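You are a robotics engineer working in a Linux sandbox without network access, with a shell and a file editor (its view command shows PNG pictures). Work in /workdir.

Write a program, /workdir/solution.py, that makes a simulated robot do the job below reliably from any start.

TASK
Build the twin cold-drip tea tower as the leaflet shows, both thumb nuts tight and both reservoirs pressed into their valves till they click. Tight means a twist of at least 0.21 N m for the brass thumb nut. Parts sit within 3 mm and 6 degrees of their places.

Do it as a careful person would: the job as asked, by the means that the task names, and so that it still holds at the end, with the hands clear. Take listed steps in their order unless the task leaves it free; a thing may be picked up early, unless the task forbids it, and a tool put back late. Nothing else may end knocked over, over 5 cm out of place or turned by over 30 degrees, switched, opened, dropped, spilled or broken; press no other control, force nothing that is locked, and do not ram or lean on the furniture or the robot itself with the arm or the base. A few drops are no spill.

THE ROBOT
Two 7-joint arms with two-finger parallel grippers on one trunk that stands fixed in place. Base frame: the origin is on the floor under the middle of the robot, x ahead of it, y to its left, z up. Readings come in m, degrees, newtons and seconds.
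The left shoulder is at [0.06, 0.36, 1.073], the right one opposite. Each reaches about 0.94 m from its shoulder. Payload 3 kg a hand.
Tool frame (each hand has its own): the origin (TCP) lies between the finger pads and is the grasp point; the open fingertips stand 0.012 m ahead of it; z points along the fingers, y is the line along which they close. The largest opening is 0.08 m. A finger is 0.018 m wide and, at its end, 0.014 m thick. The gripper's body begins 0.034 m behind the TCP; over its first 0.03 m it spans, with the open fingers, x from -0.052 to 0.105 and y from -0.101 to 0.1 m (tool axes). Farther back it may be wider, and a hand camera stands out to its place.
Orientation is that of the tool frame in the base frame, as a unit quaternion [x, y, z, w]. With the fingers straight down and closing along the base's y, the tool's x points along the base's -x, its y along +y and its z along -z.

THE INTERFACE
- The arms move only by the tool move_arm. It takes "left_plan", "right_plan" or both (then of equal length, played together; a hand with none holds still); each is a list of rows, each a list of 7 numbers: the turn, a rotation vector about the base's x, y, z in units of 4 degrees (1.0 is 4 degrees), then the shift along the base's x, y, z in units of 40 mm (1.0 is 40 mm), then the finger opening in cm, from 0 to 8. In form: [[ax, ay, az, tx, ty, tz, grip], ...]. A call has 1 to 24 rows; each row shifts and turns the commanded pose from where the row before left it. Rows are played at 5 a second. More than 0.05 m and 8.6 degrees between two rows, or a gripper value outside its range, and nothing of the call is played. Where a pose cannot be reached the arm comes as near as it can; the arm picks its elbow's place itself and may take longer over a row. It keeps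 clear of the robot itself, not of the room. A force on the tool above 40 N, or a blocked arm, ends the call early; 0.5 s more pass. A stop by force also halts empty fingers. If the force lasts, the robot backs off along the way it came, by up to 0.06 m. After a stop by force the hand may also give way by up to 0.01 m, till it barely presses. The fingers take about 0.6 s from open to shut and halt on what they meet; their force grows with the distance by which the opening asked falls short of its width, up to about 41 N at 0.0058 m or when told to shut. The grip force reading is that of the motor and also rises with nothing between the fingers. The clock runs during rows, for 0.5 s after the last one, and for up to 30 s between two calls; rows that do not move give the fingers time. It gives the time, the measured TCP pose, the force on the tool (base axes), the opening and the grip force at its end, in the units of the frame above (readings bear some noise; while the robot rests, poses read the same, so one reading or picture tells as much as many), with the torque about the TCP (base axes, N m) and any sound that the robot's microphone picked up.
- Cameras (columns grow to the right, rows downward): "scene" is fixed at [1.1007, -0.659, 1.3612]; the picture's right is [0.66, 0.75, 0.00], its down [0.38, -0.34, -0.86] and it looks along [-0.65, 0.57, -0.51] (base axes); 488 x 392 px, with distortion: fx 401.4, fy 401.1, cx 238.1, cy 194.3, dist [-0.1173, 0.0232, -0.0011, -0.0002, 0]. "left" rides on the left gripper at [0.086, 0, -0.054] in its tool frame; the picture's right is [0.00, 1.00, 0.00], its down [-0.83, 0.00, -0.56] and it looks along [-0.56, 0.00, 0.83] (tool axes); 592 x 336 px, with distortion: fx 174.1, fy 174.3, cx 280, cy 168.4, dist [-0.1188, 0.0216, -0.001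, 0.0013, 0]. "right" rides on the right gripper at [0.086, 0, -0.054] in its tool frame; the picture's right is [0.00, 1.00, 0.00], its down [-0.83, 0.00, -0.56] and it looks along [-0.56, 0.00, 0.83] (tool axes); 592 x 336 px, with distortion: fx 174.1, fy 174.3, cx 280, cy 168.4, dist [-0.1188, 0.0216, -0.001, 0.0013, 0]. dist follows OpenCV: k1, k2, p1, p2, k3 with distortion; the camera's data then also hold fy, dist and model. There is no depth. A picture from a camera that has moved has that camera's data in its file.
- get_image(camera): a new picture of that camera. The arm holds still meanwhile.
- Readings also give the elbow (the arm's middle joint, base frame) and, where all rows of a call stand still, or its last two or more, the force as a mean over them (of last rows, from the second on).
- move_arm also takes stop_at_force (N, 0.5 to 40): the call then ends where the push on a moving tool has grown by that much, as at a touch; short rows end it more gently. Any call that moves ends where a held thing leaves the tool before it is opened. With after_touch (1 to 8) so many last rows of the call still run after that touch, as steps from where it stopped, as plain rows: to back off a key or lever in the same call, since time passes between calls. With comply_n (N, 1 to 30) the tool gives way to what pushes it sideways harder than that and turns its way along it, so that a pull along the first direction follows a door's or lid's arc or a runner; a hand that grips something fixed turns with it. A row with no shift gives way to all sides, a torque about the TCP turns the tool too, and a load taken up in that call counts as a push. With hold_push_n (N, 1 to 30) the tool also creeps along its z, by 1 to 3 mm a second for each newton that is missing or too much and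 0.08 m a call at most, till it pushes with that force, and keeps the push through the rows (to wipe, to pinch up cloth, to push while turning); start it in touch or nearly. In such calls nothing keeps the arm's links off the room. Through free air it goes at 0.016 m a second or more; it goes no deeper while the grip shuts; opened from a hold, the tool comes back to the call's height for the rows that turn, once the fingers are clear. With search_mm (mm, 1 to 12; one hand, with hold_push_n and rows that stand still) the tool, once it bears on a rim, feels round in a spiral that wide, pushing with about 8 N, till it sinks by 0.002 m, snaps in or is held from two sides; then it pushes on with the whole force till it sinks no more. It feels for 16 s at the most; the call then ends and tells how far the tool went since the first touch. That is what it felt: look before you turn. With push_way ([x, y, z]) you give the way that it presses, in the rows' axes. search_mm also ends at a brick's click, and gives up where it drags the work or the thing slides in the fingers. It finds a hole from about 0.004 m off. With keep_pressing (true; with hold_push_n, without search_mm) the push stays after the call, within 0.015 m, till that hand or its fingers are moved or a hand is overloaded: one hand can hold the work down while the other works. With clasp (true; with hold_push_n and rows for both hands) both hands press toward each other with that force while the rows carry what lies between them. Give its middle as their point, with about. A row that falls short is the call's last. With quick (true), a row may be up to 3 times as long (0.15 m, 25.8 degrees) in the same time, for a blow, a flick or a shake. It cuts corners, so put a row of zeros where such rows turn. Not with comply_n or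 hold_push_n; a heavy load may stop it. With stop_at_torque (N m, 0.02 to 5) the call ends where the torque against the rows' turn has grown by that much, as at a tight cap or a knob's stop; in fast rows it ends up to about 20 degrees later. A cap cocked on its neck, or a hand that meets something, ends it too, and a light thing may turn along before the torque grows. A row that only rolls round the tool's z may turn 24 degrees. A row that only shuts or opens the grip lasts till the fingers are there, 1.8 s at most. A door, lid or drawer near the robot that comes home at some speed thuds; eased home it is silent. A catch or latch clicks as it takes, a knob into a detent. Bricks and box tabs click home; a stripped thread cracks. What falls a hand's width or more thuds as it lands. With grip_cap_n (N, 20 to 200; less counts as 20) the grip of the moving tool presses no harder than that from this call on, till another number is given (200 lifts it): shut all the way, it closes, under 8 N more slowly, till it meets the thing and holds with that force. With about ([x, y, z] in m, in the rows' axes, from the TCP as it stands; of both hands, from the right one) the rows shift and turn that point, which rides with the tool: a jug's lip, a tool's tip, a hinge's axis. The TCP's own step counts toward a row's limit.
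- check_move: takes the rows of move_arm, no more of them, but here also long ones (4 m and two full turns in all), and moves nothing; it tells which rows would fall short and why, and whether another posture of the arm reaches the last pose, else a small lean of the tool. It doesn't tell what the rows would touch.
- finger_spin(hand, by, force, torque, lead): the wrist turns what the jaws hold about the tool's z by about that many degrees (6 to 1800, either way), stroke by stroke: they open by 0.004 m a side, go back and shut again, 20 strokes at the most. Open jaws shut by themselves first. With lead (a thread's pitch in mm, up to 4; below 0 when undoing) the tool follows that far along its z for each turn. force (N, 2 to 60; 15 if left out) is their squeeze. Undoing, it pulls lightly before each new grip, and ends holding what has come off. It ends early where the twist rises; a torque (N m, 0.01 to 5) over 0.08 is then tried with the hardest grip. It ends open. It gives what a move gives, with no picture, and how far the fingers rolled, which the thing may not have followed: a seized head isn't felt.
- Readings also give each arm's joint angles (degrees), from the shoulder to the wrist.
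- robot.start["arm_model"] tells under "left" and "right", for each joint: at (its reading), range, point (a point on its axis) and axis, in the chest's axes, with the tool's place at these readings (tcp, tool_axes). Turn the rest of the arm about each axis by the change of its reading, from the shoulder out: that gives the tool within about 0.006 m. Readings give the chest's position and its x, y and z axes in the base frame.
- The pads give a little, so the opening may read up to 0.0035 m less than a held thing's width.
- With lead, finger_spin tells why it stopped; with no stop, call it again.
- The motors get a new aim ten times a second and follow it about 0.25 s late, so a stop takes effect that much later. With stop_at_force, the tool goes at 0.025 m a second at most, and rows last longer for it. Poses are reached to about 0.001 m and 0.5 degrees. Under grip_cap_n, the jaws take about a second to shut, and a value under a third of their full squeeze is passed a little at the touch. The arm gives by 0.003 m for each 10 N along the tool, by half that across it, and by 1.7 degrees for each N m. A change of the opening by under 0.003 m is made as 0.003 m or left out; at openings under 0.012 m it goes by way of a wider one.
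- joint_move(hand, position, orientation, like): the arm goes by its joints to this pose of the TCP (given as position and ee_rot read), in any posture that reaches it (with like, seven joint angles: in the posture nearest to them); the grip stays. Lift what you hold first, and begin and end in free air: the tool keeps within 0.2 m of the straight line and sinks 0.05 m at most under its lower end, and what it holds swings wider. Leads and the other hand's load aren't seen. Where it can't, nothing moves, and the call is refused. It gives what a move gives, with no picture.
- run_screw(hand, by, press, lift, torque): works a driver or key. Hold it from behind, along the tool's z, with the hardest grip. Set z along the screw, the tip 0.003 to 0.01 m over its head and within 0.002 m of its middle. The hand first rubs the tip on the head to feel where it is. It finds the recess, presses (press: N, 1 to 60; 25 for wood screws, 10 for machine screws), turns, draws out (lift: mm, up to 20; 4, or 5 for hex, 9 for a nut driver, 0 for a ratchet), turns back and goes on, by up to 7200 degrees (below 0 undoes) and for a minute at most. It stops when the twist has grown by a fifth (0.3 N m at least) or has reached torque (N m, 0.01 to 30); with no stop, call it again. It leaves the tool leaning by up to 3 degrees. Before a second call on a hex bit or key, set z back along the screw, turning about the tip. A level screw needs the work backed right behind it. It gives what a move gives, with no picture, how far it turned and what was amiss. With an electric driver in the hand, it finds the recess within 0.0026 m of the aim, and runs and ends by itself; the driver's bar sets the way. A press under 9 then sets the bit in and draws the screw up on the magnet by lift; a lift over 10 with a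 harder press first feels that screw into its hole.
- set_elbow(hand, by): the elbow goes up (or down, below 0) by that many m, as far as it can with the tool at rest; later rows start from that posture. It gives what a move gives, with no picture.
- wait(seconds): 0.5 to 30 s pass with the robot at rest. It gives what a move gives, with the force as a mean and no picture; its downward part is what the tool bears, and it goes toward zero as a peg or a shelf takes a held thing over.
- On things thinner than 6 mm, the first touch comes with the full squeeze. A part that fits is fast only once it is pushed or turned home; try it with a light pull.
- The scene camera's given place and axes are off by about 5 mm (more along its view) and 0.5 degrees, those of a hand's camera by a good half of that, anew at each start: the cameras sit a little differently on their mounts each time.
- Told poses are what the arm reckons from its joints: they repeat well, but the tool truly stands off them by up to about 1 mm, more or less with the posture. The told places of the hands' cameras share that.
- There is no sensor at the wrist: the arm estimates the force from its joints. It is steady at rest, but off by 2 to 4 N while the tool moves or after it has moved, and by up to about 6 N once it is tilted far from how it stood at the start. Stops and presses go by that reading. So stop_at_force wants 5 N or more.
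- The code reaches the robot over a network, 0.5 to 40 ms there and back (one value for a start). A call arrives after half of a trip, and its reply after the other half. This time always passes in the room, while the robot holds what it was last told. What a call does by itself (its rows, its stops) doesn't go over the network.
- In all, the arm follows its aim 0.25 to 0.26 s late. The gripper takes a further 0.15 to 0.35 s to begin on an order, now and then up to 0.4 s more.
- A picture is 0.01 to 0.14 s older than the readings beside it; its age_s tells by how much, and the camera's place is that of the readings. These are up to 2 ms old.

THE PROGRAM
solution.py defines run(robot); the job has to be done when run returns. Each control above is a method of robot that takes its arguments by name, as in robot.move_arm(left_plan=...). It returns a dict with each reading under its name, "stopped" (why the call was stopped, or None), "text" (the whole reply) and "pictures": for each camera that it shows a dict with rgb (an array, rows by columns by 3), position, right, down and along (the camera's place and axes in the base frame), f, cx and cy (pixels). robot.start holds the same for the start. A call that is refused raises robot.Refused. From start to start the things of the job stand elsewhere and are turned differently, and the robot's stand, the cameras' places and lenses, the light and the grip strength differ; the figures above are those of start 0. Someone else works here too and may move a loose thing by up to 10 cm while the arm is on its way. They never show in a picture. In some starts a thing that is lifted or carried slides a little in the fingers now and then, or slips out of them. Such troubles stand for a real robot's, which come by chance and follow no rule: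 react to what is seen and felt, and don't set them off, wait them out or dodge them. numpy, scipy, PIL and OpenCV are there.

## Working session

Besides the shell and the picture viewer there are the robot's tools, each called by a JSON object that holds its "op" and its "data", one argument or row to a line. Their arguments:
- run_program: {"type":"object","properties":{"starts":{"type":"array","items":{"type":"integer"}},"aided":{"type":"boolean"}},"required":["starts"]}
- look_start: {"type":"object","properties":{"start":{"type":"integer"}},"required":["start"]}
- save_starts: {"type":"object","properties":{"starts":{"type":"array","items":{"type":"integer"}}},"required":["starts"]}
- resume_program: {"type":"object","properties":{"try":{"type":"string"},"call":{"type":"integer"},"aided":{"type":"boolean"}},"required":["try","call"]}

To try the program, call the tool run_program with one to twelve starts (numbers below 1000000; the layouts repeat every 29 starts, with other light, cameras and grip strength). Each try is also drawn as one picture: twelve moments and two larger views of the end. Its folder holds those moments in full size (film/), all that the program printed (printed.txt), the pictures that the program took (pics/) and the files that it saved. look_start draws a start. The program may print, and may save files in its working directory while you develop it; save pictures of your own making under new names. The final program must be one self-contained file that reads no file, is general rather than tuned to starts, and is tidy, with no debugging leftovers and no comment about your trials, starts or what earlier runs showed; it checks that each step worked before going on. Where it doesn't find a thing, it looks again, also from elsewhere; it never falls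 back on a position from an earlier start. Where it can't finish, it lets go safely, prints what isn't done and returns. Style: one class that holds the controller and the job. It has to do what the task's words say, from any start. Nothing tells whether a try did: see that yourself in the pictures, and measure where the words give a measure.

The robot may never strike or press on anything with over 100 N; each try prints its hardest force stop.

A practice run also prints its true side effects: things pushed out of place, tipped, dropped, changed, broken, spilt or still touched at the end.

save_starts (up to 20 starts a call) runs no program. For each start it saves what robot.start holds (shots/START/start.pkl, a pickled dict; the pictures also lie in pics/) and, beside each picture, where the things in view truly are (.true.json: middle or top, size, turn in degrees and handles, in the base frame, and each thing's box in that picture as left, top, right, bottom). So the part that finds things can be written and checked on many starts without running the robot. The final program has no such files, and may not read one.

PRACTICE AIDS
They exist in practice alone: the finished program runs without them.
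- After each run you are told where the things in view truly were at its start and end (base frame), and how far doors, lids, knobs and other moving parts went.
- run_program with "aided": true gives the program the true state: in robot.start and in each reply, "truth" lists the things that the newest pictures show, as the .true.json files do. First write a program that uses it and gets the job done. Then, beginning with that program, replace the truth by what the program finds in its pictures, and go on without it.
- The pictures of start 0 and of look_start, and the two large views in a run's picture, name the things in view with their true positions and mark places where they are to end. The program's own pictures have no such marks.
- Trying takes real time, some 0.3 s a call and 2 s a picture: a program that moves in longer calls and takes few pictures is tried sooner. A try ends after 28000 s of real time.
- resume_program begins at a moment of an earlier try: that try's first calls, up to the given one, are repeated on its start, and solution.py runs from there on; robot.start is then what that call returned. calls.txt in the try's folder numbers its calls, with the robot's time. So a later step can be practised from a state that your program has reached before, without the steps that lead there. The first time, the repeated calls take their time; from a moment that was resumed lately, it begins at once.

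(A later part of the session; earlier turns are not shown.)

View /workdir/runs/041_start133/film.png

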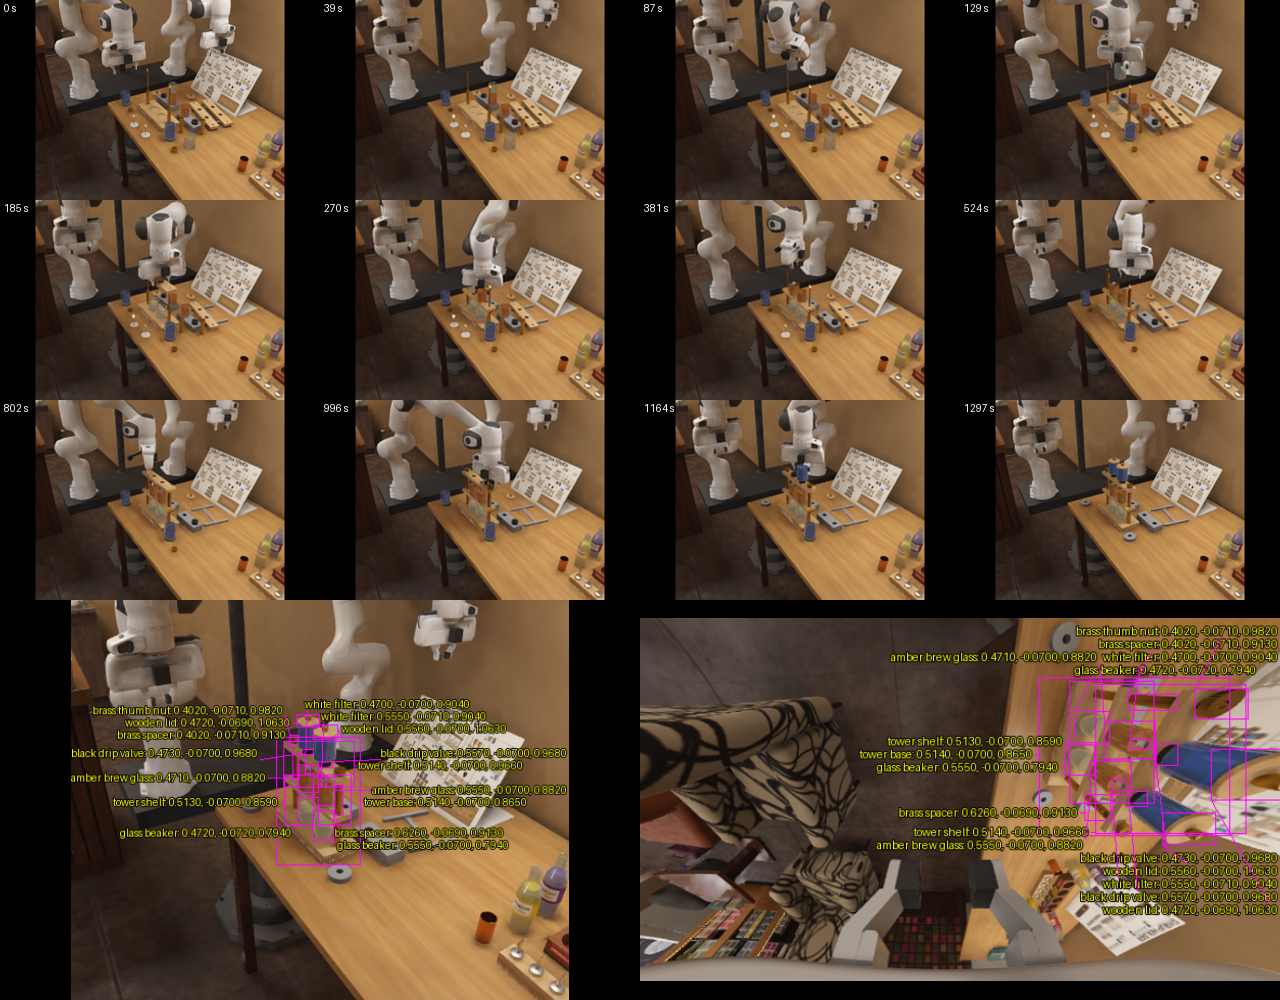

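View /workdir/runs/041_start135/film.png

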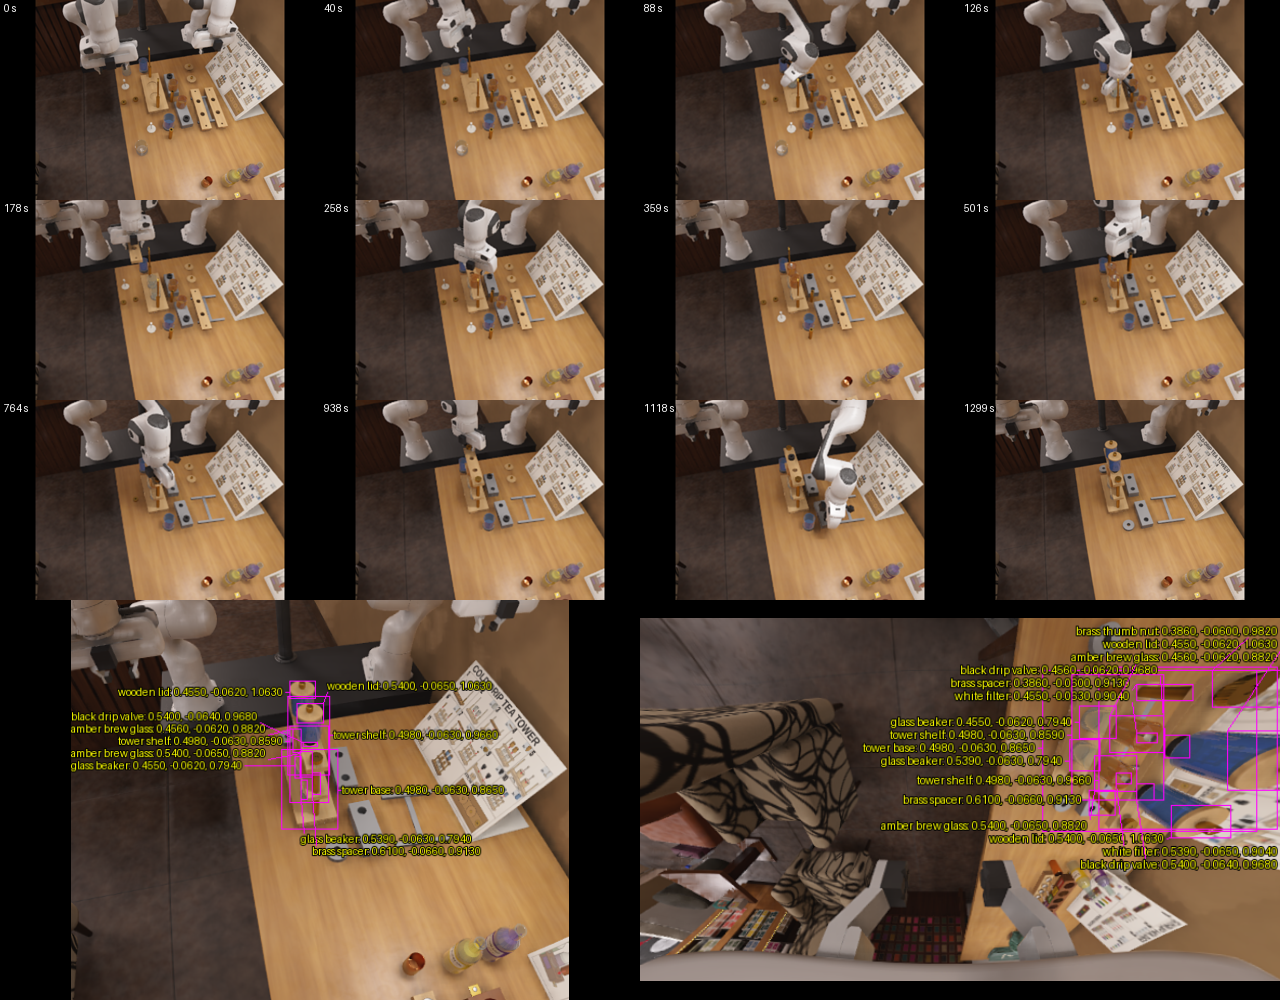

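View /workdir/runs/037_start124/film.png

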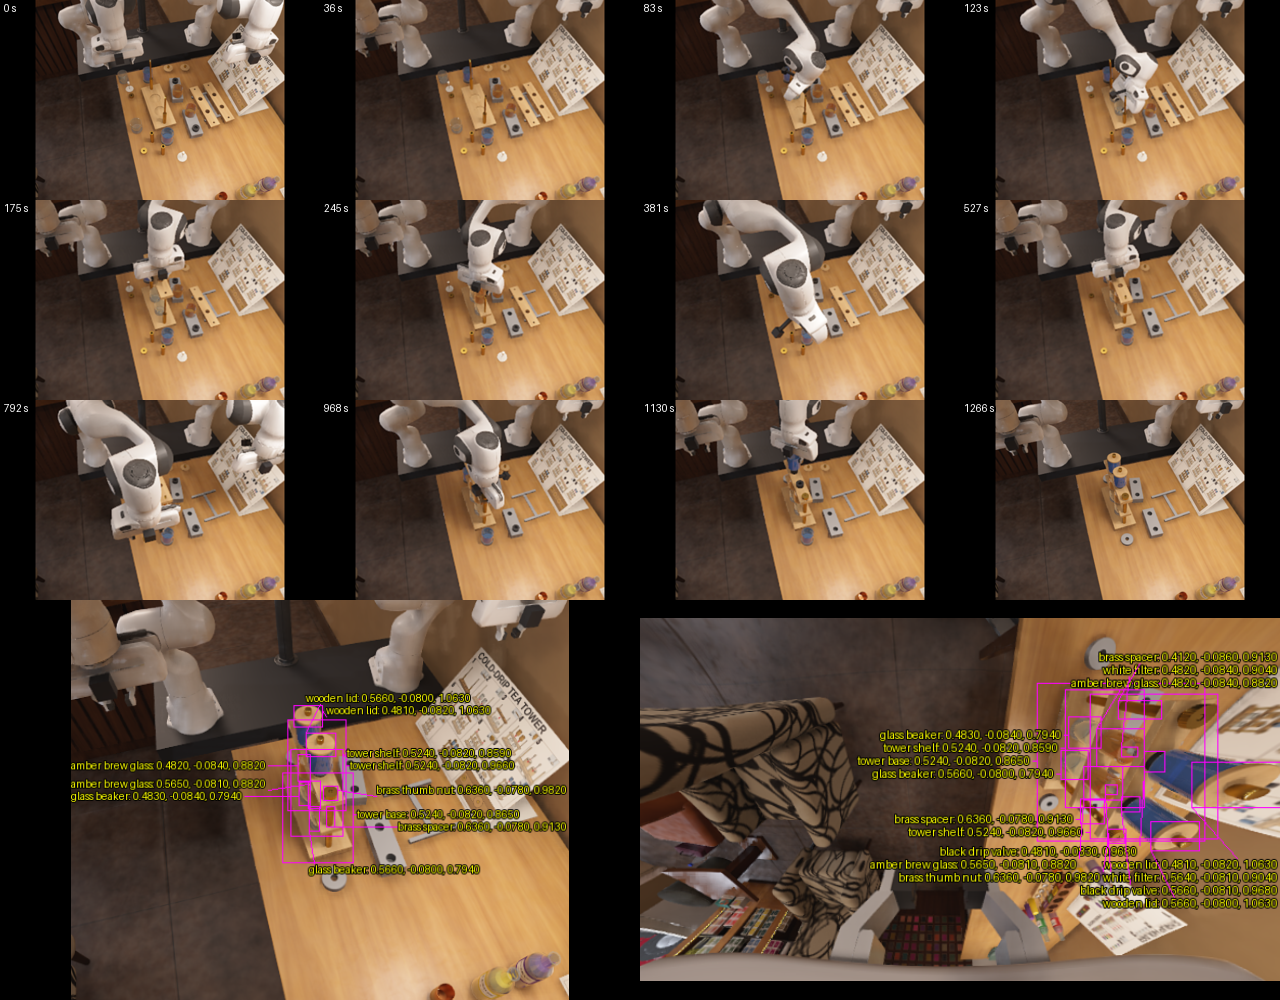

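```bash
cd /workdir && cmp final_v3.py solution.py && echo same; ls runs | tail -20; for d in $(ls -d runs/03[5-7]_* runs/04*); do echo "== $d"; grep -v "stands in its seat" $d/printed.txt | head -20; done; echo; grep -nE "open\(|pickle|truth|imwrite|imread|\.save\(|np\.load|import " solution.py; grep -niE "start [0-9]|trial|earlier run|debug|TODO" solution.py; grep -nE "^class |^def " solution.py
```

```text
same
031_start65
032_start65
033_start83
033_start94
034_start117
034_start118
035_start137
035_start146
036_start121
036_start122
037_start124
037_start125
038_start0
038_start9
039_start0
039_start9
040_start127
040_start129
041_start133
041_start135
== runs/035_start137
Setback: the beaker is not where it was.
The nut bears a twist of 0.31 N m.
The nut bears a twist of 0.36 N m.
The reservoir clicked.
The reservoir clicked.
The tower is built.
== runs/035_start146
The nut bears a twist of 0.38 N m.
The nut bears a twist of 0.34 N m.
The reservoir clicked.
The reservoir clicked.
The tower is built.
== runs/036_start121
Setback: the beaker is not where it was.
The nut bears a twist of 0.42 N m.
The nut bears a twist of 0.49 N m.
The reservoir clicked.
The reservoir clicked.
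The tower is built.
== runs/036_start122
Setback: the beaker is not where it was.
The nut bears a twist of 0.37 N m.
The nut bears a twist of 0.41 N m.
The reservoir clicked.
The reservoir clicked.
Setback: the lid slipped out of the fingers.
The tower is built.
== runs/037_start124
The nut bears a twist of 0.30 N m.
Setback: the nut is not where it was.
The nut bears a twist of 0.37 N m.
The reservoir clicked.
The reservoir clicked.
The tower is built.
== runs/037_start125
The nut bears a twist of 0.52 N m.
The nut bears a twist of 0.45 N m.
The reservoir clicked.
Setback: the reservoir slipped out of the fingers.
Setback: no reservoir can be reached.
Setback: the reservoir is not where it was.
Setback: no reservoir can be reached.
Setback: no reservoir can be reached.
Setback: no reservoir can be reached.
Setback: no reservoir can be reached.
Setback: no reservoir can be reached.
Not done: a reservoir is not fitted; a lid is not fitted; a lid is not fitted.
== runs/040_start127
Setback: the shelf slipped out of the fingers.
Setback: the spacer slipped out of the fingers.
Setback: the nut slipped out of the fingers.
The nut bears a twist of 0.31 N m.
The nut bears a twist of 0.34 N m.
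The reservoir clicked.
The reservoir clicked.
The tower is built.
== runs/040_start129
The nut bears a twist of 0.31 N m.
The nut bears a twist of 0.43 N m.
The reservoir clicked.
The reservoir clicked.
The tower is built.
== runs/041_start133
The nut bears a twist of 0.38 N m.
The nut bears a twist of 0.43 N m.
The reservoir clicked.
The reservoir clicked.
The tower is built.
== runs/041_start135
Setback: the filter is not where it was.
The nut bears a twist of 0.30 N m.
The nut bears a twist of 0.37 N m.
The reservoir clicked.
The reservoir clicked.
The tower is built.

7:from itertools import product
8:from types import SimpleNamespace as Record
10:import cv2
11:import numpy as np
12:from scipy.spatial.transform import Rotation
58:def ring(z, r, x=0.0, half="all", shade=0):
62:def flanks(z0, z1, r, x=0.0, shade=0):
66:def frame(hx, y0, y1, z0, z1, shade=0):
72:def tucked(element, steepest):
77:def moved(outline, x, z):
82:def disc(colours, z, r0, r1, wanted=True):
88:def strip(colours, z, x0, x1, y0, y1, wanted=True):
93:def board(hx, hy):
180:def turn(vector):
185:def placed(position, yaw=0.0, lean=0.0):
190:def carried(tool, grip):
195:def heading(pose):
199:def lean_toward(pose, yaw):
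203:def fallen(pose):
207:def middle_of(kind, pose):
211:def span(kind, grasp):
216:def on_rests(shelf):
221:def settled(pose):
229:def outline_of(kind, pose):
240:def attitude(angles):
245:def angles_of(axes, near_yaw):
250:def pad_reach(tilt):
255:def shifts(x, y, z, step, turns=((0, 0, 0),), lever=(0, 0, 0)):
265:def column(centre, top, radius=0.0, half=(0.0, 0.0), yaw=0.0, bottom=0.0, slope=0.0):
270:def distances(points, columns, hollow_below=False):
283:def beads(xs, ys, zs, radius):
304:class Setback(Exception):
308:class TeaTower:
1769:def run(robot):
```

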